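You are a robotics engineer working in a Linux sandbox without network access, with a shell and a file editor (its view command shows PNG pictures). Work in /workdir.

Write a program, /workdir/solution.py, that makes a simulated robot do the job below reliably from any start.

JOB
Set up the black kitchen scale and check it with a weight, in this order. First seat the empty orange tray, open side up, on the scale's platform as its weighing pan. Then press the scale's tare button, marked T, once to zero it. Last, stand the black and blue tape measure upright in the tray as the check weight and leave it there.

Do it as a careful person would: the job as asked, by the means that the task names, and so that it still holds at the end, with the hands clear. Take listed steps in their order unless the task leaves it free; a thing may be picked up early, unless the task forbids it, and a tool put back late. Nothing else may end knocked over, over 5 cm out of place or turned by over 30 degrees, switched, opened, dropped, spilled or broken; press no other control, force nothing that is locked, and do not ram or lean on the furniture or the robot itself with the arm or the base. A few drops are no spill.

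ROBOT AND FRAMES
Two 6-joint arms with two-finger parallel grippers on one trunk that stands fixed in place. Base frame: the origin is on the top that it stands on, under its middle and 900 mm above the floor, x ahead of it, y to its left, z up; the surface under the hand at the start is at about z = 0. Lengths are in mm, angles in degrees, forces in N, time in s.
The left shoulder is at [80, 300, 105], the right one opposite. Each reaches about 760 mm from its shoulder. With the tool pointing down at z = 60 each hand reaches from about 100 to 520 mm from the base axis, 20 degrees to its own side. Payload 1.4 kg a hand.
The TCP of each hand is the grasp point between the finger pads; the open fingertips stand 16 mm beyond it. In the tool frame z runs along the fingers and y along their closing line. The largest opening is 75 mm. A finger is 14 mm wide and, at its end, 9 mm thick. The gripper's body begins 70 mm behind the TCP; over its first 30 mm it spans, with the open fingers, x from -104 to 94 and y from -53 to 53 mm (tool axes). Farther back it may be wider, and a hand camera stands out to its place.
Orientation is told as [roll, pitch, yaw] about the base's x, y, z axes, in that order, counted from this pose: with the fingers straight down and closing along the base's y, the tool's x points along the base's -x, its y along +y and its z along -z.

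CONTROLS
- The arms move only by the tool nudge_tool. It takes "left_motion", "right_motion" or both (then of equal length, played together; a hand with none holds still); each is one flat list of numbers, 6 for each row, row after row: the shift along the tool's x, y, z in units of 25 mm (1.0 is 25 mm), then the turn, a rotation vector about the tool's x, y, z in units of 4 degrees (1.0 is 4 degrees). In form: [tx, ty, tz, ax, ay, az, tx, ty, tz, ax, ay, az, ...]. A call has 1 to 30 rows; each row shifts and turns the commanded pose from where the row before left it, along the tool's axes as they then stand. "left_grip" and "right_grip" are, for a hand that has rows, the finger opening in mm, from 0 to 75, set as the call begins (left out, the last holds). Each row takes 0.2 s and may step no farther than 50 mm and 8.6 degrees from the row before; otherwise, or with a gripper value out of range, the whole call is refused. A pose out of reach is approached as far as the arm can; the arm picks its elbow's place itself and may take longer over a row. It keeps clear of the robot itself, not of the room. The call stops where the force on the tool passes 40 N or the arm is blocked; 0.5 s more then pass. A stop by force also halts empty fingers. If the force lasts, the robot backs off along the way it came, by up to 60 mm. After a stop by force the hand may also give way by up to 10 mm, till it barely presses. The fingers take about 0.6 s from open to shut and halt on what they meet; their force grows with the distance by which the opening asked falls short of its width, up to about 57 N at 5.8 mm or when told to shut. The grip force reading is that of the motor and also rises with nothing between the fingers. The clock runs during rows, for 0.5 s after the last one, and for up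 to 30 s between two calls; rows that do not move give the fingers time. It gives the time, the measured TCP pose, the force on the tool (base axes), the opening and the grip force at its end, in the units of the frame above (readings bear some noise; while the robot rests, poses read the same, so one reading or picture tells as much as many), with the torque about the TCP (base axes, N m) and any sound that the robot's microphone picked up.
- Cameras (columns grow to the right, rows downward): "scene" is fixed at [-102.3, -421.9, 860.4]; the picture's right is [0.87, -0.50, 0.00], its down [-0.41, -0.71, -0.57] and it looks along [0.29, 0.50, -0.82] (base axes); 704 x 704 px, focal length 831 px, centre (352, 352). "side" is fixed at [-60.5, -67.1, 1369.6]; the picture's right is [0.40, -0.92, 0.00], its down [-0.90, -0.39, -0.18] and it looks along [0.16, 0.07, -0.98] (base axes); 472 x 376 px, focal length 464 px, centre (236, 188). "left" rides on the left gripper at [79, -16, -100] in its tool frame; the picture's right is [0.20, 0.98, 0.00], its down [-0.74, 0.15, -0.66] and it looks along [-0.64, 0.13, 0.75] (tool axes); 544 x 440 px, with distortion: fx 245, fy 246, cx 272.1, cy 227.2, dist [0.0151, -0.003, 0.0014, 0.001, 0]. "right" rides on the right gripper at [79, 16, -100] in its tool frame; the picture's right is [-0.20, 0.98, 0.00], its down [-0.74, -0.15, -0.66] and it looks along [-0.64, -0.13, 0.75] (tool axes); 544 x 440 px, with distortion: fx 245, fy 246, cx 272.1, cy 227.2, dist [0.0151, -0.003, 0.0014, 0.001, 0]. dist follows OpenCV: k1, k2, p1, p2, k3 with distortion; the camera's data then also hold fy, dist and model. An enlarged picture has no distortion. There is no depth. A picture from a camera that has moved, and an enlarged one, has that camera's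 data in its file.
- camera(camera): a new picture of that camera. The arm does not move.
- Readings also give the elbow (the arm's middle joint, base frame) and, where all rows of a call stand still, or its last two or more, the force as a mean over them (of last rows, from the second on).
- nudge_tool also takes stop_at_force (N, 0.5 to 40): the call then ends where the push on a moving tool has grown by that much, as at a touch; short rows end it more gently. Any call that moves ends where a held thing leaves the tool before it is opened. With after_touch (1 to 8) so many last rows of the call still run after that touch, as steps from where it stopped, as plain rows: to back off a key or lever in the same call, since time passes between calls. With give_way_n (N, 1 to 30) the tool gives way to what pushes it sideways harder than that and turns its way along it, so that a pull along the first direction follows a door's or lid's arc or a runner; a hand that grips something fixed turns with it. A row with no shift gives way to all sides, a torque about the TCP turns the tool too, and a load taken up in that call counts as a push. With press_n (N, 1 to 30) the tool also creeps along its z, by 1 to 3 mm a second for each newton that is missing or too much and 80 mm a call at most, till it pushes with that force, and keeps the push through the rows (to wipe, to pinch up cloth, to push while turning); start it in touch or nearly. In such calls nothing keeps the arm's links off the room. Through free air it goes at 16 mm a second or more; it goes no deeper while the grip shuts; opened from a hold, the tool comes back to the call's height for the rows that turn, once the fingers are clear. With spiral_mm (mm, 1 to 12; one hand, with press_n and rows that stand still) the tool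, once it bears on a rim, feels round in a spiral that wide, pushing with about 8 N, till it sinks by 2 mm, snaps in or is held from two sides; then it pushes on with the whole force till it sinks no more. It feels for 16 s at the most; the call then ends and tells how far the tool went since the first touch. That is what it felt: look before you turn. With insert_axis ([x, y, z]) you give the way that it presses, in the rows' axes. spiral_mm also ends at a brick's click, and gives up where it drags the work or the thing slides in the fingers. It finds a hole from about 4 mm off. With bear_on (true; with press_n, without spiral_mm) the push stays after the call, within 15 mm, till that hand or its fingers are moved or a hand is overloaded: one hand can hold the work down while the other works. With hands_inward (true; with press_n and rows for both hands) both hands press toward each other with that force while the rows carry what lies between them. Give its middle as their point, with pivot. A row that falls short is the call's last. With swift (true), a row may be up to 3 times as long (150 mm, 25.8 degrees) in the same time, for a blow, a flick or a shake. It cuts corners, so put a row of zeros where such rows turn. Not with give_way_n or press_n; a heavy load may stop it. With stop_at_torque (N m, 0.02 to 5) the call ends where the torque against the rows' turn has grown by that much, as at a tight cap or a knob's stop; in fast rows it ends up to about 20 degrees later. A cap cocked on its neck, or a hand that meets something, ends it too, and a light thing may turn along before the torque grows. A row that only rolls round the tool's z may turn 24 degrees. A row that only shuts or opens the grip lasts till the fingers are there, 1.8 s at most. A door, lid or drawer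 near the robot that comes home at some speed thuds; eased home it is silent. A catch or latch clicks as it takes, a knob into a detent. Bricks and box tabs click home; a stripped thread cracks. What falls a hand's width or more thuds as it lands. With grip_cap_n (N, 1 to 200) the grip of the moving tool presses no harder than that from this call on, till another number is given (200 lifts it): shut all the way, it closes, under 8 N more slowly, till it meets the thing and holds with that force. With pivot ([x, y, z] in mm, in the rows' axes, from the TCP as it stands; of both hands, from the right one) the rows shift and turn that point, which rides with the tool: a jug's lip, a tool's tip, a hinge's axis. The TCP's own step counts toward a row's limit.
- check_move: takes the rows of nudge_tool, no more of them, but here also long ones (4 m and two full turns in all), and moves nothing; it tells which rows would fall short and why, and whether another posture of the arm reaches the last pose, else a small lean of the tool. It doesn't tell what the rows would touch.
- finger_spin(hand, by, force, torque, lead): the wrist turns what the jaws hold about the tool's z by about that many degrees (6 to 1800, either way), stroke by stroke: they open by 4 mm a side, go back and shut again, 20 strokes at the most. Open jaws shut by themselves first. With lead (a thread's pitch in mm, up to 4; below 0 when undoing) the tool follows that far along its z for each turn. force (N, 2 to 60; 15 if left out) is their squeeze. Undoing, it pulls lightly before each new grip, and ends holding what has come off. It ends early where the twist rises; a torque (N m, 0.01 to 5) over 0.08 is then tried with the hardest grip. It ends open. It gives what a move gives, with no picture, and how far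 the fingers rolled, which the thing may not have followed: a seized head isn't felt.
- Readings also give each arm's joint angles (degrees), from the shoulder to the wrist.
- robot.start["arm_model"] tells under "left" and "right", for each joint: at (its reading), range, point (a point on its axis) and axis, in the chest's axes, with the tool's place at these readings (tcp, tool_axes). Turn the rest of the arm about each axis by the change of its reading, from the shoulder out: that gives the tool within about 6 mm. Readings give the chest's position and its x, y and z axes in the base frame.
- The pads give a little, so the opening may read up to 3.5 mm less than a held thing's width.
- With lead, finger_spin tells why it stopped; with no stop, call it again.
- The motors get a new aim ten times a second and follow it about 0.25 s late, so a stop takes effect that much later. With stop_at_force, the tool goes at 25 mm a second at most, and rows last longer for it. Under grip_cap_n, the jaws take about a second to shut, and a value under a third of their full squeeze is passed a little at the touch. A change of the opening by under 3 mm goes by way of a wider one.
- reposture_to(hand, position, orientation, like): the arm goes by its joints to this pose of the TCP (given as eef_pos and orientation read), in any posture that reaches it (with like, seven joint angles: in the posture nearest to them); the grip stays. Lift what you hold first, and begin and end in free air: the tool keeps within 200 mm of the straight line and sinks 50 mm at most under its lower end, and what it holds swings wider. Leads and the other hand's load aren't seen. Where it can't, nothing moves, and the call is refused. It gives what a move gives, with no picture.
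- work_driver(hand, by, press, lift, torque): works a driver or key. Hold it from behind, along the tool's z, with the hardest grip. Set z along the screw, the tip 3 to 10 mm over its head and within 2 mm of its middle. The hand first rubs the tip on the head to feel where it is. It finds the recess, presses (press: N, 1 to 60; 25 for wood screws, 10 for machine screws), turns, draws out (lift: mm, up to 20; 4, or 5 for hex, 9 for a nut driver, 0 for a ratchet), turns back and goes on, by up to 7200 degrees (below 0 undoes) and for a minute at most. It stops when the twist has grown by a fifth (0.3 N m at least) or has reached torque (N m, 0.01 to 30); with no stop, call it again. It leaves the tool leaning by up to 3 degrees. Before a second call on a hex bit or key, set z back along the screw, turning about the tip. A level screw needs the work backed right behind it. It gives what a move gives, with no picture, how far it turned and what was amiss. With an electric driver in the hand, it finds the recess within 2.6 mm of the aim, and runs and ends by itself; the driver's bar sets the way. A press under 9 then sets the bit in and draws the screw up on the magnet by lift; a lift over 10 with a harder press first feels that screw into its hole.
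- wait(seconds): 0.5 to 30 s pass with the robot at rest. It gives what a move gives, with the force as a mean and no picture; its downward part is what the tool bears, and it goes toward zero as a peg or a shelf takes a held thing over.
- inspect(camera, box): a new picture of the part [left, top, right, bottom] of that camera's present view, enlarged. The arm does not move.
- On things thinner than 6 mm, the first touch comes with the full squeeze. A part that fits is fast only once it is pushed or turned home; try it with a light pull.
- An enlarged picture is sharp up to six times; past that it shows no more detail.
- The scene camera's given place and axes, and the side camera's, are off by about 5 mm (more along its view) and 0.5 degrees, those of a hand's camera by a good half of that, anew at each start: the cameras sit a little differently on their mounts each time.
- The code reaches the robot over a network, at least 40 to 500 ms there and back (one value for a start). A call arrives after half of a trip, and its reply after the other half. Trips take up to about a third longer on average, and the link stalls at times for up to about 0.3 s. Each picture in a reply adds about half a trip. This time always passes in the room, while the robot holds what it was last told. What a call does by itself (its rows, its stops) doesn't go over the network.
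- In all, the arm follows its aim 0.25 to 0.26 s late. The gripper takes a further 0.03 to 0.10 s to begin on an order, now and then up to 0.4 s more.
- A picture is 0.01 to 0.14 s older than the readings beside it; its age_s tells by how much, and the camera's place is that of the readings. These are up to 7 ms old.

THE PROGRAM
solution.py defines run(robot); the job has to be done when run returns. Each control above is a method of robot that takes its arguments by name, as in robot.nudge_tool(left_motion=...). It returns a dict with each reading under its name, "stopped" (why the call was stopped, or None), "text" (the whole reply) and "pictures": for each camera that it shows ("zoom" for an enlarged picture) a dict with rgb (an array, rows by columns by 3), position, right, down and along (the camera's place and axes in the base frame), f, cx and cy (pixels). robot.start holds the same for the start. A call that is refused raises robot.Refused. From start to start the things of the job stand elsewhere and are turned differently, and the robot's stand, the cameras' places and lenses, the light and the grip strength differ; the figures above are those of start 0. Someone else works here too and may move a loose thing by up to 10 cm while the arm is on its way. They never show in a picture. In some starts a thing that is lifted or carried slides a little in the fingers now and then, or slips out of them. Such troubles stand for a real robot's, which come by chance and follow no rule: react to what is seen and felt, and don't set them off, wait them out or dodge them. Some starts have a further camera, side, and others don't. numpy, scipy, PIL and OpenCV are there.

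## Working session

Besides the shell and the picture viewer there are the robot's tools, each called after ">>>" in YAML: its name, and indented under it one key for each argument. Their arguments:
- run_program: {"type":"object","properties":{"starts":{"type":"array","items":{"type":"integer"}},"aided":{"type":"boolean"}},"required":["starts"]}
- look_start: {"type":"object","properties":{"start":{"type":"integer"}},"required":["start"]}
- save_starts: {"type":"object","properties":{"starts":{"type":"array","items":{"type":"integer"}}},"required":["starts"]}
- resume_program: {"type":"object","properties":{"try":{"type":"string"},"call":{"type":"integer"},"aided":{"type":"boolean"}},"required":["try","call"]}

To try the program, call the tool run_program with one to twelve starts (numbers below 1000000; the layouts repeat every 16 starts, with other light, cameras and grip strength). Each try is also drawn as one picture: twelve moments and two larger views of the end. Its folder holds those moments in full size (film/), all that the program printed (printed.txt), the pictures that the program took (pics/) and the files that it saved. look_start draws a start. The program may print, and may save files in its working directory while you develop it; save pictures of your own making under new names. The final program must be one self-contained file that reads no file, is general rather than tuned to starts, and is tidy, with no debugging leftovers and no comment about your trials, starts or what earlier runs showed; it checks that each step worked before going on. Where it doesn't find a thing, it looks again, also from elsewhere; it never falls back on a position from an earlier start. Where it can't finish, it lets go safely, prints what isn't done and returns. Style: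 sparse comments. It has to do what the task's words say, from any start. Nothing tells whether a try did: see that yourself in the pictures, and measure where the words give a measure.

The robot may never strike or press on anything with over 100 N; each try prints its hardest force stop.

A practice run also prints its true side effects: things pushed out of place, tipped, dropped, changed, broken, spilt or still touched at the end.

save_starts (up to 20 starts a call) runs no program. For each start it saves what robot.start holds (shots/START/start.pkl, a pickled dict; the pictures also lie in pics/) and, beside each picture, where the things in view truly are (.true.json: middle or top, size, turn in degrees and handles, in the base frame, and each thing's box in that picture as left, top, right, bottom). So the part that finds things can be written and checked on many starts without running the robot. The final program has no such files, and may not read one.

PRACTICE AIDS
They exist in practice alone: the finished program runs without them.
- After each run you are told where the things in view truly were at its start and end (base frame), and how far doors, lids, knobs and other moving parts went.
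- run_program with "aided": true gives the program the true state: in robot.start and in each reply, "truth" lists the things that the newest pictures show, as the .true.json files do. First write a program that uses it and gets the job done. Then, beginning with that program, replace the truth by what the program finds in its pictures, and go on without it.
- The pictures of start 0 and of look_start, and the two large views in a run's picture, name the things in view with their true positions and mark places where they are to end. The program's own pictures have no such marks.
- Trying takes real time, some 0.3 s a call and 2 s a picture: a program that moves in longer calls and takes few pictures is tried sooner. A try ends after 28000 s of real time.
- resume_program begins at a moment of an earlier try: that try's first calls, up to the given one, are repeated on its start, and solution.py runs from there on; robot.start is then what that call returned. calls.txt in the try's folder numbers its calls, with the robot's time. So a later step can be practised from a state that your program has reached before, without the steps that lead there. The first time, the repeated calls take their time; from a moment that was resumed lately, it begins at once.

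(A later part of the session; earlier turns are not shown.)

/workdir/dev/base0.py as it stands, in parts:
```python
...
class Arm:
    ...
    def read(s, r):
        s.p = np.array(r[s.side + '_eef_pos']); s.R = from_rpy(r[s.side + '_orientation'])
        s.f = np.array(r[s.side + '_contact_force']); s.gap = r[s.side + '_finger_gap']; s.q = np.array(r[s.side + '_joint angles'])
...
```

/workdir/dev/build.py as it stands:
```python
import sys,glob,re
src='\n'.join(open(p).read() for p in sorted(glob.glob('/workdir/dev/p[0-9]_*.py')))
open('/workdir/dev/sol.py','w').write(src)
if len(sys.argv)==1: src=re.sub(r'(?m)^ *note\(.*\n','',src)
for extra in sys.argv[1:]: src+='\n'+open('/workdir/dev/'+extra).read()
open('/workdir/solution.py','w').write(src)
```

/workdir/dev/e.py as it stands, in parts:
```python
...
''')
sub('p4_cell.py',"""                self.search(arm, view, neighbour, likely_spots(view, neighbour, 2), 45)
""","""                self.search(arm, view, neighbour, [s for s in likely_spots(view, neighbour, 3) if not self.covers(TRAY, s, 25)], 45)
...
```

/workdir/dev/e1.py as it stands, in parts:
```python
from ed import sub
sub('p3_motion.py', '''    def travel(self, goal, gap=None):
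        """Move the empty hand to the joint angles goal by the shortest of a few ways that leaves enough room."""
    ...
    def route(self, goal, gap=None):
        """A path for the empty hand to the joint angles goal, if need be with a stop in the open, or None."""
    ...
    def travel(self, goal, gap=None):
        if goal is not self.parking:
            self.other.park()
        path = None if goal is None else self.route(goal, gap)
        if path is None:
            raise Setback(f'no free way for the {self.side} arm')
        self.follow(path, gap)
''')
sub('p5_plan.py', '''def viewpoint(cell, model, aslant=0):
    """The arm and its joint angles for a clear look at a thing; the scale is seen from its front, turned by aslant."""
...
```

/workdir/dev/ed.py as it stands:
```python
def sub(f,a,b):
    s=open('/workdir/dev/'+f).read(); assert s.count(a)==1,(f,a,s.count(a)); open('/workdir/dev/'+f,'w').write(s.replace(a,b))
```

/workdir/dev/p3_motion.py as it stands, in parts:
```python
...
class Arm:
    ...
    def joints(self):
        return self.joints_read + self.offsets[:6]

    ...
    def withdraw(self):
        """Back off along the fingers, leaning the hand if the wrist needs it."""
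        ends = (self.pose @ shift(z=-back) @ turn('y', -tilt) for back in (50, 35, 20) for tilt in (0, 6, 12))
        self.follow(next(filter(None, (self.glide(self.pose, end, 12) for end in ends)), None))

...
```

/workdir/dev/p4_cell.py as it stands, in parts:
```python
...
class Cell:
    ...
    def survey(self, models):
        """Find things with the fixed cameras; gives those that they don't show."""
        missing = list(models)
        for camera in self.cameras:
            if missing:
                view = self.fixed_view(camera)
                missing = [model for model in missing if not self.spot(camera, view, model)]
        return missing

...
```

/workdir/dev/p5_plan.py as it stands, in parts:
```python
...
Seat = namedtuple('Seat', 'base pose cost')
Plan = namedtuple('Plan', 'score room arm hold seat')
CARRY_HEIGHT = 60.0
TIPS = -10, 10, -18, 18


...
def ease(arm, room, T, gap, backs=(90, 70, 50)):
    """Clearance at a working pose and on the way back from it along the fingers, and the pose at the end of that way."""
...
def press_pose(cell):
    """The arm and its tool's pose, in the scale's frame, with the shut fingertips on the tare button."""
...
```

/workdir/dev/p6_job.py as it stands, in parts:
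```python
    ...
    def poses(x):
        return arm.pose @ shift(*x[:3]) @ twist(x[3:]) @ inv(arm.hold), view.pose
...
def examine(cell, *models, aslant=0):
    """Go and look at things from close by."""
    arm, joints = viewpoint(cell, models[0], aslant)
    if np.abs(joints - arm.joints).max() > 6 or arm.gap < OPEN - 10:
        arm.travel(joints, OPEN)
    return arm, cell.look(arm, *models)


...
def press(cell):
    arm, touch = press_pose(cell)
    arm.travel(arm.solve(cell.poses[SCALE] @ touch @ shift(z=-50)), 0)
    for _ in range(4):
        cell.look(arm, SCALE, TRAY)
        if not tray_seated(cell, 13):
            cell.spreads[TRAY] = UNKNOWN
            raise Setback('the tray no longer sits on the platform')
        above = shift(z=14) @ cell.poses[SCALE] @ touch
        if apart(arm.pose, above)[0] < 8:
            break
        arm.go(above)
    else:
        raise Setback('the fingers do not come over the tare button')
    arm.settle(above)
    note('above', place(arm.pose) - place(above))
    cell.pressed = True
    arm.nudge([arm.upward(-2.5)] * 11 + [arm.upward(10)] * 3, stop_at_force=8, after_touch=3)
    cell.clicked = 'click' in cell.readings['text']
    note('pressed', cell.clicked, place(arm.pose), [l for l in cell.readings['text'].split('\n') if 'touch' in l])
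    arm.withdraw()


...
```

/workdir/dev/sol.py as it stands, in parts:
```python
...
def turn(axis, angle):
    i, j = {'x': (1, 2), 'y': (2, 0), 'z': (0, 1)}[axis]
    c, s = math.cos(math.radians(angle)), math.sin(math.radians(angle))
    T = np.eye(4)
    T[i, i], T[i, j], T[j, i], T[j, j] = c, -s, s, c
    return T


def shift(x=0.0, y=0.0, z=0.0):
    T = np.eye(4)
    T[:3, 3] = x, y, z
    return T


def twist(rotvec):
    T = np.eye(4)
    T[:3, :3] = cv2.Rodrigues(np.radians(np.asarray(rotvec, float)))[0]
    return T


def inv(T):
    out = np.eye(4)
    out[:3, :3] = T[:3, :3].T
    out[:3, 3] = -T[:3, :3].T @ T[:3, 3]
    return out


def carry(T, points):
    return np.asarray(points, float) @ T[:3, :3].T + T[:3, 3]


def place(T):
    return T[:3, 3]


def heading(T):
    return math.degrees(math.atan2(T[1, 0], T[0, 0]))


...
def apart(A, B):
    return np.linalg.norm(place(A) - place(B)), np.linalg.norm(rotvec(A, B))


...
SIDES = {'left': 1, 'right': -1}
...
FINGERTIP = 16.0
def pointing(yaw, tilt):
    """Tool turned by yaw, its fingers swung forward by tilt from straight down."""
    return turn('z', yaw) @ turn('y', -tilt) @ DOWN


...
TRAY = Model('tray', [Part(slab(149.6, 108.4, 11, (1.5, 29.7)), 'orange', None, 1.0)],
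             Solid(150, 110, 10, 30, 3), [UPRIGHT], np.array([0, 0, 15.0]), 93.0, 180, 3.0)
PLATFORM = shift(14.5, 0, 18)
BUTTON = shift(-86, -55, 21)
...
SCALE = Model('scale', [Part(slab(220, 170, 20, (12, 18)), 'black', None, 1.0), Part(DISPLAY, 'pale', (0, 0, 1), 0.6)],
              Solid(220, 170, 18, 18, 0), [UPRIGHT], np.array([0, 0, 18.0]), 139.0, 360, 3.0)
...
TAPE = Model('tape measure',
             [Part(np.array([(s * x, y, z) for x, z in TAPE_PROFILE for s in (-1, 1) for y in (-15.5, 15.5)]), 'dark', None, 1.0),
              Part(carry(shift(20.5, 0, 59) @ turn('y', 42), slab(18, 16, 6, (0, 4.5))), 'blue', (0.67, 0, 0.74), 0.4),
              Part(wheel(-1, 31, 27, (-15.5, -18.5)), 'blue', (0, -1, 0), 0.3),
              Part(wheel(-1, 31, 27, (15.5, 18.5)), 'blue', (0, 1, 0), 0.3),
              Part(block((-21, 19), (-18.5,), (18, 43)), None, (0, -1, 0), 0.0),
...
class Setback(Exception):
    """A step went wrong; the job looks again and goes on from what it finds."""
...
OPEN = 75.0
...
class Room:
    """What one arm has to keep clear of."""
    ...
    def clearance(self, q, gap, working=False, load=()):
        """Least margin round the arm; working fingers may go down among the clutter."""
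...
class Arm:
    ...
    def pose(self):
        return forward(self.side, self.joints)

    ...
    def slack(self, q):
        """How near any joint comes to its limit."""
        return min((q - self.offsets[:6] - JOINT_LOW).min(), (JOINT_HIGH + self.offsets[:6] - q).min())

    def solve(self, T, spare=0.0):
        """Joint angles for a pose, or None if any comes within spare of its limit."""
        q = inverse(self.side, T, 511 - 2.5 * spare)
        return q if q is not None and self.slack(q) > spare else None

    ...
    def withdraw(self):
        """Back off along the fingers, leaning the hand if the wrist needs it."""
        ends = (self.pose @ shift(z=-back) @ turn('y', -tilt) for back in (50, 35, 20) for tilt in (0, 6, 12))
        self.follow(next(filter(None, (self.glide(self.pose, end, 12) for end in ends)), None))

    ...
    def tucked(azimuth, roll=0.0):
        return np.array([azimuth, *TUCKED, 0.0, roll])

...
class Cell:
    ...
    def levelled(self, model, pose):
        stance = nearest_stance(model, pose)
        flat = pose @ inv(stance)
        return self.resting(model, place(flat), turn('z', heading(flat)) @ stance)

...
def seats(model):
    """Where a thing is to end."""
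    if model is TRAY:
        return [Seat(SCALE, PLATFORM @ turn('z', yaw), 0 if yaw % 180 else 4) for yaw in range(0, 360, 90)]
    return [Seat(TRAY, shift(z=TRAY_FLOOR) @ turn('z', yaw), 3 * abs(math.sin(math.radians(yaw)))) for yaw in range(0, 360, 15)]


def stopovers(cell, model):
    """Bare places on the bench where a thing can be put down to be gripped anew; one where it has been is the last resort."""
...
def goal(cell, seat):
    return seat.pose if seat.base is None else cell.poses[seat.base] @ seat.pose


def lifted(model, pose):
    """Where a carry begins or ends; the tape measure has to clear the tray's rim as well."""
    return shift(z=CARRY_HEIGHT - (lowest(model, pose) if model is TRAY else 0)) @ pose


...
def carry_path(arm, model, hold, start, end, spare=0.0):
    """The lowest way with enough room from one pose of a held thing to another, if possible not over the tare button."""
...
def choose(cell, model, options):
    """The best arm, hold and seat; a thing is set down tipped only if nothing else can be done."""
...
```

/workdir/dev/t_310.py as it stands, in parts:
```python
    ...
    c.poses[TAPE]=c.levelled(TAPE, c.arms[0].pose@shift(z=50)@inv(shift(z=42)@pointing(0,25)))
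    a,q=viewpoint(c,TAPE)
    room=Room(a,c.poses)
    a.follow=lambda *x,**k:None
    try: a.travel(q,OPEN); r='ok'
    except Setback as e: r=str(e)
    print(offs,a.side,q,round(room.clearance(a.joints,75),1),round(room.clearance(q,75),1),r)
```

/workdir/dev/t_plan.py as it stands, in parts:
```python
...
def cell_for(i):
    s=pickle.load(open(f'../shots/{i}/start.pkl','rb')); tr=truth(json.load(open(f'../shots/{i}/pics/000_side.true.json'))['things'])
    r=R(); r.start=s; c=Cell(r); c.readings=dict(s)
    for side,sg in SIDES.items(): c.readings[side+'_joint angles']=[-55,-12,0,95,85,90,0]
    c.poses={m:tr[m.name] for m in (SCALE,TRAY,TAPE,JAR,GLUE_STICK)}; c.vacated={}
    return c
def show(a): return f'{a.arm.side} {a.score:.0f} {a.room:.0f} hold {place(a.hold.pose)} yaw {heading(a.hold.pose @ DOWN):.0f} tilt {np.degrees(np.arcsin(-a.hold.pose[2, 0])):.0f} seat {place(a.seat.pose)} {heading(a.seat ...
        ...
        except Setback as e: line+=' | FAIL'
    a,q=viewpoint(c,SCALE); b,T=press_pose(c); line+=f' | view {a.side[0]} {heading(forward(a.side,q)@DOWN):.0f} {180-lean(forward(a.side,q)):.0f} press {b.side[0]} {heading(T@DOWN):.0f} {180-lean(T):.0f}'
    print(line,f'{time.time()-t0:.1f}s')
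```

```bash
cd /workdir/dev; python3 - <<'E'
src=open('e1.py').read()
src=src[:src.index("sub('p5_plan.py', '''def viewpoint")]
exec(src)
s=open('p5_plan.py').read()
s=s[:s.index('def viewpoint')]+'''def best_station(stations, gap):
    """The best station that its arm finds a way to, or None; of stations that are much alike only one is tried."""
    tried = []
    for station in sorted((s for s in stations if s.score > 0), key=lambda s: -s.score):
        if len(tried) < 8 and not any(s.arm is station.arm and np.abs(s.joints - station.joints).max() < 25 for s in tried):
            if station.arm.route(station.joints, gap):
                return station
            tried.append(station)
    return None


def viewpoint(cell, model, aslant=0):
    """A station for a clear look at a thing; the scale is seen from its front, turned by aslant."""
    middle, stations = shift(*carry(cell.poses[model], model.middle)), []
    for arm in cell.arms:
        room, effort = Room(arm, cell.poses), 0.02 * math.dist(place(arm.pose), place(middle))
        for yaw, tilt in itertools.product(range(-180, 180, 15), range(0, 40, 5)):
            q = arm.solve(middle @ pointing(yaw, tilt) @ shift(0.25 * model.radius, 0, -130), 4)
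            if q is not None:
                awry = abs((yaw - aslant - heading(cell.poses[model]) + 180) % 360 - 180) if model is SCALE else abs(q[5])
                stations.append(Station(min(room.clearance(q, OPEN), 40) + 20 - 0.3 * tilt - 0.2 * awry - effort, arm, q, None))
    station = best_station(stations, OPEN)
    if station is None:
        raise Setback(f'no hand can get a view of the {model.name}')
    return station


def press_station(cell):
    """A station over the tare button, with the tool's pose in the scale's frame when the shut fingertips touch it."""
    stations = []
    for arm in cell.arms:
        room, effort = Room(arm, cell.poses, SCALE), 0.02 * math.dist(place(arm.pose), place(cell.poses[SCALE]))
        for yaw, tilt in itertools.product(range(-180, 180, 15), range(0, 30, 5)):
            touch = BUTTON @ pointing(yaw, tilt) @ shift(-min(tilt, 5), 0, -FINGERTIP)
            q = arm.solve(cell.poses[SCALE] @ touch @ shift(z=-50))
            if q is not None:
                score = ease(arm, room, cell.poses[SCALE] @ touch, 0, (70, 50))[0] + 10 - 0.3 * tilt - 0.12 * abs(yaw) - effort
                stations.append(Station(score, arm, q, touch))
    station = best_station(stations, 0)
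    if station is None:
        raise Setback('no hand can get at the tare button')
    return station
'''
open('p5_plan.py','w').write(s)
sub('p5_plan.py', "Plan = namedtuple('Plan', 'score room arm hold seat')\n", "Plan = namedtuple('Plan', 'score room arm hold seat')\n# A station is a place for an empty hand to look or to press from.\nStation = namedtuple('Station', 'score arm joints touch')\n")
sub('p6_job.py', "    arm, joints = viewpoint(cell, models[0], aslant)\n", "    _, arm, joints, _ = viewpoint(cell, models[0], aslant)\n")
sub('p6_job.py', """    arm, touch = press_pose(cell)
    arm.travel(arm.solve(cell.poses[SCALE] @ touch @ shift(z=-50)), 0)
""", """    _, arm, joints, touch = press_station(cell)
    arm.travel(joints, 0)
""")
sub('p4_cell.py', """            if missing:
                arm.travel(arm.tucked(azimuth * SIDES[arm.side]), OPEN)
""", """            lookout = arm.tucked(azimuth * SIDES[arm.side])
            if missing and arm.route(lookout, OPEN):
                arm.travel(lookout, OPEN)
""")
E
python3 build.py hook.py
sed -i 's/a,q=viewpoint(c,SCALE); b,T=press_pose(c)/_,a,q,_=viewpoint(c,SCALE); _,b,_,T=press_station(c)/' t_plan.py
sed -i 's/a,q=viewpoint(c,TAPE)/t0=time.time(); _,a,q,_=viewpoint(c,TAPE)/; s/a.follow=lambda \*x,\*\*k:None/got=[]; a.follow=lambda p,*x,**k:got.append(p)/; s/round(room.clearance(q,75),1),r)/round(room.clearance(q,75),1),r,len(got[0]),round(min(room.clearance(p,75) for p in got[0]),1),round(time.time()-t0,1))/' t_310.py; python3 t_310.py; python3 t_plan.py
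```

```text
[ 0. -0.  0.  0. -0.  0.] left [-85.1  23.5  67.7  78.9  -0.9  -4.8] 30.1 45.5 ok 20 39.8 3.3
[ 1.3  0.9 -0.7 -2.5 -1.2  0.1] left [-84.5  19.3  74.4  71.3  -1.4  -5.4] 25.3 45.8 ok 21 37.2 3.3
[-2.3 -0.2 -1.2 -1.5 -1.1 -0.6] left [-88.4  18.6  75.5  71.   -0.4  -1.6] 25.2 43.5 ok 21 35.5 3.2
[ 0.4  1.  -0.1  2.7 -1.3  0.7] left [-85.3  19.3  73.4  77.3  -0.8  -4.6] 33.5 50.1 ok 19 40.2 2.0
[ 0.9  0.1 -0.7 -1.8 -0.9  0.4] left [-84.6  18.8  75.2  71.1  -1.4  -5.2] 24.9 45.8 ok 20 35.6 2.7
[-1.  -0.2 -0.2  1.1  0.4  0.7] left [-85.8  22.4  69.3  78.4  -0.7  -4.2] 31.5 46.5 ok 20 40.8 2.0
[-0.7 -0.1  0.8  3.  -2.5  3. ] left [-87.2  18.6  74.4  77.   -0.5  -2.8] 38.0 40.9 ok 19 39.4 1.8
[ 1.3  0.8  0.3 -0.6  2.9  3.9] left [-82.6  25.4  64.8  79.8   1.3   7.5] 29.9 51.2 ok 20 36.9 1.7
[ 1.8  1.3  0.4 -2.4 -0.   1.3] left [-83.4  26.7  63.   80.4  -1.1  -6.5] 26.6 43.7 ok 21 36.8 1.8
[-1.3  0.4  0.4  1.4 -2.4 -1.3] left [-87.9  20.   72.5  77.5  -0.4  -2.1] 35.0 41.4 ok 20 35.6 1.9
[-0.4 -1.2  1.7 -1.   0.7 -0.5] left [-85.1  22.9  68.5  78.6  -0.9  -4.9] 33.1 47.3 ok 20 40.7 1.8
[ 1.6  1.3  0.6 -4.4  0.1  1.4] left [-83.3  20.7  72.5  71.8  -1.7  -6.5] 24.0 52.0 ok 21 35.6 2.6
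[ 1.  -0.6  1.8 -2.6 -1.3  1.9] left [-85.   25.6  64.6  79.8  -0.9  -4.9] 31.5 39.0 ok 21 38.2 1.9
[ 0.   2.   0.2 -1.3 -0.8 -2.2] left [-85.6  23.8  67.3  79.   -0.8  -4.4] 26.3 42.6 ok 21 39.8 1.9
0 | left 25 25 hold [ -0. -53.  31.] yaw -0 tilt 10 seat [14.5  0.  18. ] -90 0 | left 35 25 hold [ 0.  0. 42.] yaw 180 tilt 25 seat [0. 0. 3.] -105 0 | view l -0 15 press r 0 25 6.9s
1 | left 23 25 hold [ -0. -53.  31.] yaw -0 tilt 20 seat [14.5  0.  18. ] -90 0 | right 31 25 hold [ 0.  0. 42.] yaw 180 tilt 35 seat [0. 0. 3.] -75 0 | view l -0 15 press r 0 25 6.4s
2 | left 23 25 hold [ -0. -53.  31.] yaw -0 tilt 20 seat [14.5  0.  18. ] -90 0 | right 25 25 hold [ 0.  0. 52.] yaw 0 tilt 35 seat [0. 0. 3.] 120 0 | view l -0 15 press r 0 25 7.9s
3 | left 25 25 hold [ -0. -53.  31.] yaw -0 tilt 10 seat [14.5  0.  18. ] -90 0 | left 35 25 hold [ 0.  0. 42.] yaw 0 tilt 25 seat [0. 0. 3.] 75 0 | view l -0 15 press r 0 25 7.2s
4 | left 25 25 hold [ -0. -53.  31.] yaw -0 tilt 10 seat [14.5  0.  18. ] -90 0 | left 33 23 hold [ 0.  0. 42.] yaw 0 tilt 20 seat [0. 0. 3.] 105 0 | view l 0 10 press r 0 25 7.4s
5 | left 25 25 hold [ -0. -53.  31.] yaw -0 tilt 10 seat [14.5  0.  18. ] -90 0 | left 17 11 hold [ 0.  0. 42.] yaw 0 tilt 25 seat [0. 0. 3.] 75 0 | view l -0 15 press r 0 25 9.4s
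6 | left 25 25 hold [ -0. -53.  31.] yaw -0 tilt 10 seat [14.5  0.  18. ] -90 0 | left 29 21 hold [ 0.  0. 42.] yaw 0 tilt 25 seat [0. 0. 3.] 75 0 | view l -0 15 press r 0 25 9.1s
7 | right 25 25 hold [ 0. 53. 31.] yaw 180 tilt 10 seat [14.5  0.  18. ] 90 0 | right 36 25 hold [ 0.  0. 42.] yaw 0 tilt 15 seat [0. 0. 3.] -75 0 | view r -0 10 press r 0 25 7.4s
8 | left 25 25 hold [ -0. -53.  31.] yaw -0 tilt 10 seat [14.5  0.  18. ] -90 0 | left 27 20 hold [ 0.  0. 42.] yaw 0 tilt 35 seat [0. 0. 3.] 75 0 | view l -0 15 press r 0 25 8.3s
9 | left 23 25 hold [ -0. -53.  31.] yaw -0 tilt 20 seat [14.5  0.  18. ] -90 0 | right 10 25 hold [ 0.  0. 42.] yaw 0 tilt -5 seat [240.  59.   0.] -30 0 | view l -0 15 press r 0 25 10.0s
10 | left 25 25 hold [ -0. -53.  31.] yaw -0 tilt 10 seat [14.5  0.  18. ] -90 0 | left 35 25 hold [ 0.  0. 42.] yaw 180 tilt 25 seat [0. 0. 3.] -105 0 | view l -0 15 press r 0 25 7.5s
11 | left 25 25 hold [ -0. -53.  31.] yaw -0 tilt 10 seat [14.5  0.  18. ] -90 0 | left 10 16 hold [ 0.   9.  32.7] yaw -90 tilt 35 seat [0. 0. 3.] 180 0 | view l -0 10 press l 0 25 10.1s
12 | left 25 25 hold [ -0. -53.  31.] yaw -0 tilt 10 seat [14.5  0.  18. ] -90 0 | left 31 22 hold [ 0.  0. 42.] yaw 0 tilt 30 seat [0. 0. 3.] 105 0 | view l -0 10 press l 0 25 6.8s
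13 | left 25 25 hold [ -0. -53.  31.] yaw -0 tilt 10 seat [14.5  0.  18. ] -90 0 | left 32 23 hold [ 0.  0. 42.] yaw 0 tilt 25 seat [0. 0. 3.] 75 0 | view l -0 15 press r 0 25 8.7s
14 | left 25 25 hold [ -0. -53.  31.] yaw -0 tilt 10 seat [14.5  0.  18. ] -90 0 | right 15 17 hold [ 0.  0. 52.] yaw 0 tilt 35 seat [0. 0. 3.] 135 0 | view l 0 15 press r 0 25 13.2s
15 | left 23 25 hold [ -0. -53.  31.] yaw -0 tilt 20 seat [14.5  0.  18. ] -90 0 | left 25 18 hold [ 0.  0. 42.] yaw 0 tilt 30 seat [0. 0. 3.] 75 0 | view l -0 15 press r 0 25 9.1s
```

```bash
cd /workdir/dev; cat > t_slip.py <<'E'
from t_plan import *
def setq(c,arm,q,gap=75):
    s=SIDES[arm.side]; r=q-arm.offsets[:6]
    c.readings[arm.side+'_joint angles']=[-s*r[0],r[1],0,r[2],r[3],90+s*r[4],s*r[5]]; c.readings[arm.side+'_finger_gap']=gap
def fake(c):
    for arm in c.arms:
        def follow(path,gap=None,arm=arm,**k):
            if path is None: raise Setback('cannot get there')
            setq(c,arm,path[-1],arm.gap if gap is None else gap)
        arm.follow=follow
part=int(sys.argv[1]); rng=np.random.default_rng(part)
for i in range(part,16,2):
  for m,fracs in ((TAPE,(0,0.2,0.5,1)),(TRAY,(0,0.5))):
    for f in fracs:
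        c=cell_for(i); fake(c)
        for a in c.arms: a.offsets[:6]=rng.normal(size=6)*[1,1,1,2,2,2]; setq(c,a,a.parking)
        if m is TAPE: c.vacated[TRAY]=c.poses[TRAY]; c.poses[TRAY]=c.poses[SCALE]@PLATFORM@turn('z',-90)
        line=f'{i} {m.name[:4]} {f}'; t0=time.time()
        try:
            p=choose(c,m,seats(m)+stopovers(c,m)); arm=p.arm; start=lifted(m,c.poses[m])
            path=[arm.solve(start@p.hold.pose)]+carry_path(arm,m,p.hold.pose,start,lifted(m,goal(c,p.seat)),6)
            setq(c,arm,path[int(f*(len(path)-1))]); c.vacated[m]=c.poses[m]
            c.poses[m]=c.levelled(m,arm.pose@inv(p.hold.pose)); line+=f' at {place(c.poses[m])}'
            arm.withdraw(); line+=' withdrawn'
            _,a,q,_=viewpoint(c,m); a.travel(q,OPEN); line+=' seen'
            p=choose(c,m,seats(m)+stopovers(c,m)); line+=' planned'
            p.arm.travel(p.arm.solve(ease(p.arm,Room(p.arm,c.poses,m),c.poses[m]@p.hold.entry,p.hold.gap)[1]),p.hold.gap); line+=' OK'
        except Setback as e: line+=f' FAIL {e}'
        print(line,f'{time.time()-t0:.0f}s',flush=True)
E
(OMP_NUM_THREADS=1 python3 t_slip.py 0 > ../tmp/slip0.txt 2>&1 &); OMP_NUM_THREADS=1 timeout 570 python3 t_slip.py 1 > ../tmp/slip1.txt 2>&1; cat ../tmp/slip[01].txt | grep -c OK; cat ../tmp/slip[01].txt | grep -v OK
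```

```text
95
13 tape 0 at [  81. -111.    0.] FAIL cannot get there 9s
```

```bash
cd /workdir/dev; cat > t_w.py <<'E'
import sys; sys.argv=['x','99']
from t_slip import *
rng=np.random.default_rng(5)
for i in (13,5,8,11,2,14):
  n=0
  for k in range(6):
    c=cell_for(i); fake(c); m=TAPE
    for a in c.arms: a.offsets[:6]=rng.normal(size=6)*[1,1,1,2,2,2]; setq(c,a,a.parking)
    c.vacated[TRAY]=c.poses[TRAY]; c.poses[TRAY]=c.poses[SCALE]@PLATFORM@turn('z',-90)
    p=choose(c,m,seats(m)+stopovers(c,m)); arm=p.arm; start=lifted(m,c.poses[m])
    setq(c,arm,arm.solve(start@p.hold.pose)); q=arm.joints
    try: arm.withdraw()
    except Setback: print(i,show(p),q,arm.offsets[:6],arm.slack(q),place(arm.pose),Room(arm,c.poses).clearance(q,75),[arm.solve(arm.pose@shift(z=-20)@turn('y',-t),-9) for t in (-6,0,6)],flush=True)
E
OMP_NUM_THREADS=1 timeout 570 python3 t_w.py
```

```text
13 left 29 21 hold [ 0.  0. 42.] yaw 0 tilt 25 seat [0. 0. 3.] 75 0 [-91.3  32.1  67.9  80.6  25.   91.4] [-1.   1.6  0.2 -3.5 -0.2 -2.3] 3.9081692763542435 [  81. -111.  102.] 25.64656094951272 [array([-90. ,  32.4,  62.7,  84.9,  19. ,  90. ]), array([-92.5,  32.9,  62.5,  85.8,  25. ,  92.7]), array([-94.9,  33.7,  62.2,  87.1,  30.9,  95.7])]
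13 left 29 21 hold [ 0.  0. 42.] yaw 0 tilt 25 seat [0. 0. 3.] 75 0 [-91.3  32.1  67.9  80.6  25.   91.4] [-0.2 -0.3  1.  -2.4  1.5 -2.2] 5.009545345320987 [  81. -111.  102.] 25.64656094951272 [array([-90. ,  32.4,  62.7,  84.9,  19. ,  90. ]), array([-92.5,  32.9,  62.5,  85.8,  25. ,  92.7]), array([-94.9,  33.7,  62.2,  87.1,  30.9,  95.7])]
13 left 29 21 hold [ 0.  0. 42.] yaw 180 tilt 25 seat [0. 0. 3.] -105 0 [-82.9  33.9  65.1  84.3 -24.8 -97.9] [ 0.8  0.8 -0.6 -0.1  2.7 -0.8] 3.5381493485108138 [  81. -111.  102.] 26.547303453427247 [array([-84.2,  33.8,  60.5,  87.7, -18.9, -96.2]), array([-81.7,  35. ,  59.1,  89.7, -24.7, -99.1]), array([ -79.3,   36.7,   57.5,   92.2,  -30.4, -102.4])]
```

```bash
cd /workdir/dev; python3 - <<'E'
from ed import sub
sub('p3_motion.py', """        ends = (self.pose @ shift(z=-back) @ turn('y', -tilt) for back in (50, 35, 20) for tilt in (0, 6, 12))
""", """        pitch_axis = (inv(self.pose) @ turn('z', self.joints[0]))[:3, 1]
        ends = (self.pose @ shift(z=-back) @ twist(-tilt * pitch_axis) for back in (50, 35, 20) for tilt in (0, 6, 12))
""")
E
python3 build.py hook.py
cat > t_w.py <<'E'
import sys; sys.argv=['x','99']
from t_slip import *
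rng=np.random.default_rng(5)
bad=0;n=0
for i in range(16):
    c=cell_for(i); fake(c); m=TAPE
    c.vacated[TRAY]=c.poses[TRAY]; c.poses[TRAY]=c.poses[SCALE]@PLATFORM@turn('z',-90)
    p=choose(c,m,seats(m)+stopovers(c,m)); arm=p.arm; start=lifted(m,c.poses[m])
    path=[arm.solve(start@p.hold.pose)]+carry_path(arm,m,p.hold.pose,start,lifted(m,goal(c,p.seat)),6)
    out=[]
    for q in path:
      for k in range(4):
        arm.offsets[:6]=rng.normal(size=6)*[1,1,1,2,2,2]
        if arm.slack(q)<0: continue
        setq(c,arm,q); T=arm.pose; n+=1
        try: arm.withdraw(); out.append(apart(T,arm.pose))
        except Setback: bad+=1; print(i,q,arm.slack(q),place(T))
    print(i,np.min(out,0),np.max(out,0),flush=True)
print(bad,n)
E
OMP_NUM_THREADS=1 timeout 570 python3 t_w.py
```

```text
0 [50.  0.] [50.  0.]
1 [50.  0.] [50.  0.]
2 [50.  0.] [50.  0.]
3 [50.  0.] [50.  6.]
4 [50.  0.] [50. 12.]
5 [50.  0.] [50.  6.]
6 [50.  0.] [50.  6.]
7 [50.  0.] [50.  6.]
8 [50.  0.] [50.  0.]
9 [50.  0.] [50.  6.]
10 [50.  0.] [50.  0.]
11 [50.  0.] [50.  6.]
12 [50.  0.] [50.  0.]
13 [50.  0.] [50.  6.]
14 [50.  0.] [50.  0.]
15 [50.  0.] [50.  6.]
0 1668
```

```bash
cd /workdir/dev; cat ../runs/027_start314/printed.txt; awk '{printf "%s:%s:%s ", $1,$2,substr($4,1,3)}' ../runs/027_start314/calls.txt; echo; cat ../runs/027_start315/printed.txt;  awk '{printf "%s:%s:%s ", $1,$2,substr($4,1,3)}' ../runs/027_start315/calls.txt
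```

```text
Done.
1:3.7:nud 2:7.1:nud 3:7.3:cam 4:8.1:ins 5:8.4:ins 6:8.8:ins 7:9.2:ins 8:11.9:ins 9:13.1:ins 10:14.2:ins 11:15.8:ins 12:28.4:ins 13:29.9:ins 14:31.2:ins 15:32.6:cam 16:33.0:ins 17:35.4:ins 18:45.1:ins 19:49.2:nud 20:51.3:nud 21:51.4:cam 22:56.3:nud 23:56.4:cam 24:58.7:nud 25:59.6:nud 26:59.8:cam 27:62.6:nud 28:64.2:nud 29:65.9:nud 30:66.0:cam 31:70.5:nud 32:72.3:nud 33:74.0:nud 34:74.1:cam 35:76.8:nud 36:78.2:nud 37:79.7:nud 38:81.3:nud 39:82.8:nud 40:84.6:nud 41:86.3:nud 42:89.0:nud 43:90.9:nud 44:91.0:cam 45:93.9:nud 46:94.1:cam 47:95.9:nud 48:96.0:cam 49:97.7:nud 50:101.2:nud 51:102.9:nud 52:104.5:nud 53:104.7:cam 54:105.5:ins 55:113.5:nud 56:116.2:nud 57:116.3:cam 58:118.5:nud 59:119.3:nud 60:119.5:cam 61:122.8:nud 62:124.5:nud 63:126.3:nud 64:129.4:nud 65:131.3:nud 66:133.3:nud 67:135.2:nud 68:135.3:cam 69:137.7:nud 70:139.1:nud 71:140.8:nud 72:142.4:nud 73:144.7:nud 74:144.9:cam 75:148.8:nud 76:151.1:nud 77:151.2:cam 78:160.8:ins 79:162.0:ins 80:163.3:ins 81:164.5:cam 82:165.1:ins 83:173.9:ins 
Done.
1:3.6:nud 2:6.5:nud 3:6.7:cam 4:7.3:ins 5:7.8:ins 6:10.9:ins 7:12.4:ins 8:22.7:ins 9:23.9:ins 10:25.2:ins 11:26.3:cam 12:35.7:ins 13:39.1:nud 14:41.2:nud 15:41.4:cam 16:45.5:nud 17:45.7:cam 18:47.9:nud 19:48.7:nud 20:49.0:cam 21:50.5:nud 22:51.4:nud 23:53.8:nud 24:55.5:nud 25:57.2:nud 26:57.4:cam 27:60.7:nud 28:62.8:nud 29:64.5:nud 30:64.8:cam 31:67.2:nud 32:68.6:nud 33:70.2:nud 34:71.7:nud 35:73.1:nud 36:74.9:nud 37:76.6:nud 38:79.2:nud 39:81.1:nud 40:81.3:cam 41:85.0:nud 42:85.2:cam 43:87.2:nud 44:87.4:cam 45:89.1:nud 46:92.5:nud 47:94.2:nud 48:96.0:nud 49:96.1:cam 50:97.0:ins 51:105.9:nud 52:108.3:nud 53:110.6:nud 54:110.8:cam 55:123.2:nud 56:123.4:cam 57:125.7:nud 58:126.9:nud 59:127.1:cam 60:128.8:nud 61:130.9:nud 62:131.1:cam 63:132.6:nud 64:133.5:nud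 65:135.8:nud 66:137.4:nud 67:139.3:nud 68:144.1:nud 69:146.2:nud 70:148.1:nud 71:150.0:nud 72:151.9:nud 73:152.1:cam 74:154.2:nud 75:154.4:cam 76:156.5:nud 77:158.0:nud 78:159.8:nud 79:161.3:nud 80:162.8:nud 81:164.3:nud 82:166.0:nud 83:169.0:nud 84:169.2:cam 85:173.6:nud 86:175.5:nud 87:175.7:cam 88:176.7:ins 89:191.2:ins 
```

>>> run_program:
  starts: [314,315]
  aided: true

```text
start 314: the program ran to its end; ended at 195 s after 87 calls; force stops 0; side effects: none; picture: runs/030_start314/film.png
truly, at the start (base frame, mm): printed tray middle [240.0, 109.0, 15.0], turned 0.0 degrees; kitchen scale pan top [498.0, 70.0, 18.0], turned -90.0 degrees; kitchen scale tare button middle [394.0, 15.0, 19.0], slid to -0.0 (shut 0.0, open 2.0); tape measure middle [82.0, -119.0, 33.0], turned 27.0 degrees; dryer heat dial middle [432.0, 300.0, 57.0], turned to 0.0 degrees (shut 0.0, open 180.0); failed print middle [370.0, 303.0, 9.0], turned -90.0 degrees; printed knob middle [350.0, -175.0, 13.0], turned 132.0 degrees; printed block middle [450.0, -250.0, 18.0], turned -90.0 degrees; printed cup middle [450.0, -150.0, 38.0], turned -90.0 degrees; scorched coaster middle [350.0, 215.0, 3.0], turned -82.0 degrees; dryer start button middle [435.0, 430.0, 53.0], slid to -0.0 (shut 0.0, open 2.0); printed cube middle [270.0, -185.0, 10.0], turned 95.0 degrees; glass cleaner bottle middle [480.0, -370.0, 112.0], turned 110.0 degrees; sponge middle [510.0, 198.0, 16.0]; spool dryer middle [559.0, 360.0, 46.0], turned -90.0 degrees; glue stick cap middle [230.0, 230.0, 79.0], turned -90.0 degrees
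truly, at the end (base frame, mm): printed tray middle [500.0, 69.0, 33.0], turned -91.0 degrees; kitchen scale pan top [498.0, 70.0, 18.0], turned -90.0 degrees; kitchen scale tare button middle [394.0, 15.0, 19.0], slid to -0.0 (shut 0.0, open 2.0); tape measure middle [505.0, 71.0, 55.0], turned 164.0 degrees; pair of laser goggles middle [299.0, 414.0, 25.0], turned -86.0 degrees; plywood coaster middle [225.0, 530.0, 3.0], turned -87.0 degrees; clip lever middle [201.0, 287.0, 10.0], turned to -0.0 degrees (shut 0.0, open 35.0); glue stick cap middle [230.0, 230.0, 79.0], turned -90.0 degrees; binder clip middle [201.0, 284.0, 5.0], turned 10.0 degrees; engraver mains cord middle [322.0, 611.0, 21.0]; cleaning cloth middle [298.0, -322.0, 1.0]; clip lever middle [387.0, 499.0, 10.0], turned to -0.0 degrees (shut 0.0, open 35.0); binder clip middle [384.0, 497.0, 5.0], turned -60.0 degrees; glue stick middle [230.0, 230.0, 39.0], turned -90.0 degrees; dryer start button middle [435.0, 430.0, 53.0], slid to -0.0 (shut 0.0, open 2.0); failed print middle [370.0, 303.0, 9.0], turned -90.0 degrees
truly, parts that move: kitchen scale tare button slides from 0 (shut) to 2 (open) mm: -0 at the start, -0 to -0 on the way, -0 at the end; dryer heat dial turns from 0 (shut) to 180 (open) degrees: 0 at the start, 0 to 0 on the way, 0 at the end; dryer start button slides from 0 (shut) to 2 (open) mm: -0 at the start, -0 to -0 on the way, -0 at the end; glass cleaner bottle trigger turns from 0 (shut) to 20 (open) degrees: -0 at the start, -0 to -0 on the way, -0 at the end; clip lever turns from 0 (shut) to 35 (open) degrees: -0 at the start, -0 to -0 on the way, -0 at the end; clip lever turns from 0 (shut) to 35 (open) degrees: -0 at the start, -0 to -0 on the way, -0 at the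 end; engraver power switch turns from -12 (shut) to 12 (open) degrees: -12 at the start, -12 to -12 on the way, -12 at the end; clip lever turns from 0 (shut) to 35 (open) degrees: -0 at the start, -0 to -0 on the way, -0 at the end
Done.

start 315: the program ran to its end; ended at 198 s after 85 calls; force stops 0; side effects: none; picture: runs/030_start315/film.png
truly, at the start (base frame, mm): printed tray middle [240.0, 159.0, 15.0], turned 0.0 degrees; kitchen scale pan top [498.0, 120.0, 18.0], turned -90.0 degrees; kitchen scale tare button middle [394.0, 65.0, 19.0], slid to -0.0 (shut 0.0, open 2.0); tape measure middle [83.0, -7.0, 33.0], turned -84.0 degrees; dryer heat dial middle [432.0, 350.0, 57.0], turned to 0.0 degrees (shut 0.0, open 180.0); failed print middle [370.0, 353.0, 9.0], turned -90.0 degrees; scorched coaster middle [350.0, 265.0, 3.0], turned -82.0 degrees; cleaning cloth middle [298.0, -272.0, 1.0]; sponge middle [510.0, 248.0, 16.0]; glue stick cap middle [230.0, 280.0, 79.0], turned -90.0 degrees; glass cleaner bottle middle [480.0, -320.0, 112.0], turned 110.0 degrees; glue stick middle [230.0, 280.0, 39.0], turned -90.0 degrees; dryer start button middle [435.0, 480.0, 53.0], slid to -0.0 (shut 0.0, open 2.0); spool dryer middle [559.0, 410.0, 46.0], turned -90.0 degrees; printed cube middle [270.0, -135.0, 10.0], turned 95.0 degrees; printed block middle [450.0, -200.0, 18.0], turned -90.0 degrees
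truly, at the end (base frame, mm): printed tray middle [502.0, 121.0, 33.0], turned -90.0 degrees; kitchen scale pan top [498.0, 120.0, 18.0], turned -90.0 degrees; kitchen scale tare button middle [394.0, 65.0, 19.0], slid to -0.0 (shut 0.0, open 2.0); tape measure middle [510.0, 121.0, 55.0], turned 91.0 degrees; pair of laser goggles middle [299.0, 464.0, 25.0], turned -86.0 degrees; glue stick cap middle [230.0, 280.0, 79.0], turned -90.0 degrees; clip lever middle [201.0, 337.0, 10.0], turned to -0.0 degrees (shut 0.0, open 35.0); plywood coaster middle [225.0, 580.0, 3.0], turned -87.0 degrees; binder clip middle [201.0, 334.0, 5.0], turned 10.0 degrees; glue stick middle [230.0, 280.0, 39.0], turned -90.0 degrees; failed print middle [370.0, 353.0, 9.0], turned -90.0 degrees; dryer start button middle [435.0, 480.0, 53.0], slid to -0.0 (shut 0.0, open 2.0); clip lever middle [387.0, 549.0, 10.0], turned to -0.0 degrees (shut 0.0, open 35.0); binder clip middle [384.0, 547.0, 5.0], turned -60.0 degrees; engraver mains cord middle [322.0, 661.0, 21.0]; dryer heat dial middle [432.0, 350.0, 57.0], turned to 0.0 degrees (shut 0.0, open 180.0)
truly, parts that move: kitchen scale tare button slides from 0 (shut) to 2 (open) mm: -0 at the start, -0 to -0 on the way, -0 at the end; dryer heat dial turns from 0 (shut) to 180 (open) degrees: 0 at the start, 0 to 0 on the way, 0 at the end; dryer start button slides from 0 (shut) to 2 (open) mm: -0 at the start, -0 to -0 on the way, -0 at the end; clip lever turns from 0 (shut) to 35 (open) degrees: -0 at the start, -0 to -0 on the way, -0 at the end; clip lever turns from 0 (shut) to 35 (open) degrees: -0 at the start, -0 to -0 on the way, -0 at the end; clip lever turns from 0 (shut) to 35 (open) degrees: -0 at the start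, -0 to -0 on the way, -0 at the end; dryer lid turns from 0 (shut) to 100 (open) degrees: -0 at the start, -0 to -0 on the way, -0 at the end; middle left small parts cabinet drawer slides from 0 (shut) to 125 (open) mm: 0 at the start, 0 to 0 on the way, 0 at the end
Done.
```

```bash
cd /workdir/dev; cat > ../solution.py <<'E'
def run(robot):
    print(robot.start['time_s'])
E
ls ../runs/027_start314/pics | grep png | tr '\n' ' '; grep -E "held|set down|state|true .*tray" ../runs/030_start314/notes.txt | cut -c1-170 | tail -22
```

```text
000_left.png 000_right.png 000_scene.png 000_side.png 004_scene.png 005_zoom.png 006_zoom.png 007_zoom.png 008_zoom.png 009_zoom.png 010_zoom.png 012_zoom.png 013_zoom.png 014_zoom.png 016_zoom.png 017_zoom.png 018_side.png 019_zoom.png 020_zoom.png 022_zoom.png 027_left.png 029_left.png 033_left.png 038_left.png 043_left.png 056_left.png 058_left.png 061_left.png 067_left.png 068_zoom.png 072_left.png 075_left.png 085_left.png 092_left.png 096_scene.png 097_zoom.png 099_zoom.png 100_zoom.png 101_side.png 102_zoom.png 103_zoom.png [40] set down [ 1.6 -1.1  1.7] [-0.6, 1.2, 2.8]
[45]    true ed tray [500, 69, 33] -91 0 ale pan [498, 70, 18] -90  measure [82, -119, 33] 27 1
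[45] state ['the scale is not zeroed', 'the tape measure does not stand in the tray'] [2.6 0.8 0.1]
[47]    true ed tray [500, 69, 33] -91 0 ale pan [498, 70, 18] -90  measure [82, -119, 33] 27 1
[49]    true ed tray [500, 69, 33] -91 0 ale pan [498, 70, 18] -90  measure [82, -119, 33] 27 1
[54]    true ed tray [500, 69, 33] -91 0 ale pan [498, 70, 18] -90  measure [82, -119, 33] 27 1
[55]    true ed tray [500, 69, 33] -91 0 ale pan [498, 70, 18] -90  measure [82, -119, 33] 27 1
[55] state ['the tape measure does not stand in the tray'] [4.7 0.8 0.1]
[58]    true ed tray [500, 69, 33] -91 0 ale pan [498, 70, 18] -90  measure [82, -119, 33] 27 1
[61]    true ed tray [500, 69, 33] -91 0 ale pan [498, 70, 18] -90  measure [82, -119, 33] 27 1
[69]    true ed tray [500, 69, 33] -91 0 ale pan [498, 70, 18] -90  measure [506, 50, 127] 164 4
[71]    true ed tray [500, 69, 33] -91 0 ale pan [498, 70, 18] -90  measure [505, 72, 109] 165 1
[75] set down [0.  0.  4.3] [1.7, -0.2, 2.2]
[79]    true ed tray [500, 69, 33] -91 0 ale pan [498, 70, 18] -90  measure [505, 71, 55] 164 1
[79] state [] [3.6 1.4 0.1]
[82]    true ed tray [500, 69, 33] -91 0 ale pan [498, 70, 18] -90  measure [505, 71, 55] 164 1
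[83]    true ed tray [500, 69, 33] -91 0 ale pan [498, 70, 18] -90  measure [505, 71, 55] 164 1
[84]    true ed tray [500, 69, 33] -91 0 ale pan [498, 70, 18] -90  measure [505, 71, 55] 164 1
[85]    true ed tray [500, 69, 33] -91 0 ale pan [498, 70, 18] -90  measure [505, 71, 55] 164 1
[86]    true ed tray [500, 69, 33] -91 0 ale pan [498, 70, 18] -90  measure [505, 71, 55] 164 1
[87]    true ed tray [500, 69, 33] -91 0 ale pan [498, 70, 18] -90  measure [505, 71, 55] 164 1
[88]    true ed tray [500, 69, 33] -91 0 ale pan [498, 70, 18] -90  measure [505, 71, 55] 164 1
```

>>> resume_program:
  try: "027_start314"
  call: 43

```text
start 314: the program ran to its end; ended at 90 s after 0 calls; force stops 0; side effects: none; picture: runs/031_start314/film.png
truly, at the start (base frame, mm): printed tray middle [240.0, 109.0, 15.0], turned 0.0 degrees; kitchen scale pan top [498.0, 70.0, 18.0], turned -90.0 degrees; kitchen scale tare button middle [394.0, 15.0, 19.0], slid to -0.0 (shut 0.0, open 2.0); tape measure middle [82.0, -119.0, 33.0], turned 27.0 degrees; dryer heat dial middle [432.0, 300.0, 57.0], turned to 0.0 degrees (shut 0.0, open 180.0); failed print middle [370.0, 303.0, 9.0], turned -90.0 degrees; printed knob middle [350.0, -175.0, 13.0], turned 132.0 degrees; printed block middle [450.0, -250.0, 18.0], turned -90.0 degrees; printed cup middle [450.0, -150.0, 38.0], turned -90.0 degrees; scorched coaster middle [350.0, 215.0, 3.0], turned -82.0 degrees; dryer start button middle [435.0, 430.0, 53.0], slid to -0.0 (shut 0.0, open 2.0); printed cube middle [270.0, -185.0, 10.0], turned 95.0 degrees; glass cleaner bottle middle [480.0, -370.0, 112.0], turned 110.0 degrees; sponge middle [510.0, 198.0, 16.0]; spool dryer middle [559.0, 360.0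, 46.0], turned -90.0 degrees; glue stick cap middle [230.0, 230.0, 79.0], turned -90.0 degrees
truly, at the end (base frame, mm): printed tray middle [501.0, 70.0, 33.0], turned -90.0 degrees; kitchen scale pan top [498.0, 70.0, 18.0], turned -90.0 degrees; kitchen scale tare button middle [394.0, 15.0, 19.0], slid to -0.0 (shut 0.0, open 2.0); tape measure middle [82.0, -119.0, 33.0], turned 27.0 degrees; lid middle [460.0, -50.0, 94.0], turned -90.0 degrees; kitchen scale middle [480.0, 70.0, 9.0], turned -90.0 degrees; bead jar middle [460.0, -50.0, 49.0], turned -90.0 degrees; printed gear middle [295.0, 10.0, 4.0], turned -53.0 degrees; sponge middle [510.0, 198.0, 16.0]; printed bracket middle [325.0, -65.0, 20.0], turned 21.0 degrees; scorched coaster middle [351.0, 217.0, 3.0], turned -83.0 degrees; printed gear middle [220.0, 25.0, 4.0], turned -90.0 degrees; printed cup middle [450.0, -150.0, 38.0], turned -90.0 degrees; dryer heat dial middle [432.0, 300.0, 57.0], turned to 0.0 degrees (shut 0.0, open 180.0); glue stick cap middle [230.0, 230.0, 79.0], turned -90.0 degrees; wing nut middle [625.0, -83.0, 119.0], turned -94.0 degrees
truly, parts that move: kitchen scale tare button slides from 0 (shut) to 2 (open) mm: -0 at the start, -0 to -0 on the way, -0 at the end; dryer heat dial turns from 0 (shut) to 180 (open) degrees: 0 at the start, 0 to 0 on the way, 0 at the end; dryer start button slides from 0 (shut) to 2 (open) mm: -0 at the start, -0 to -0 on the way, -0 at the end; glass cleaner bottle trigger turns from 0 (shut) to 20 (open) degrees: -0 at the start, -0 to -0 on the way, -0 at the end; clip lever turns from 0 (shut) to 35 (open) degrees: -0 at the start, -0 to -0 on the way, -0 at the end; clip lever turns from 0 (shut) to 35 (open) degrees: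 -0 at the start, -0 to -0 on the way, -0 at the end; engraver power switch turns from -12 (shut) to 12 (open) degrees: -12 at the start, -12 to -12 on the way, -12 at the end; clip lever turns from 0 (shut) to 35 (open) degrees: -0 at the start, -0 to -0 on the way, -0 at the end
89.5
```

```bash
cd /workdir/runs/027_start314/pics; python3 - <<'E'
import cv2,numpy as np
ims=[cv2.imread(f'{n}_left.png') for n in ('056','061','067','085','092')]
ims.append(cv2.resize(cv2.imread('103_zoom.png'),(544,440)))
for im,n in zip(ims,('056','061','067','085','092','103')): cv2.putText(im,n,(5,25),0,0.9,(0,255,0),2)
cv2.imwrite('/workdir/tmp/m314.png',np.vstack([np.hstack(ims[:3]),np.hstack(ims[3:])]))
E
```

```text
(no output)
```

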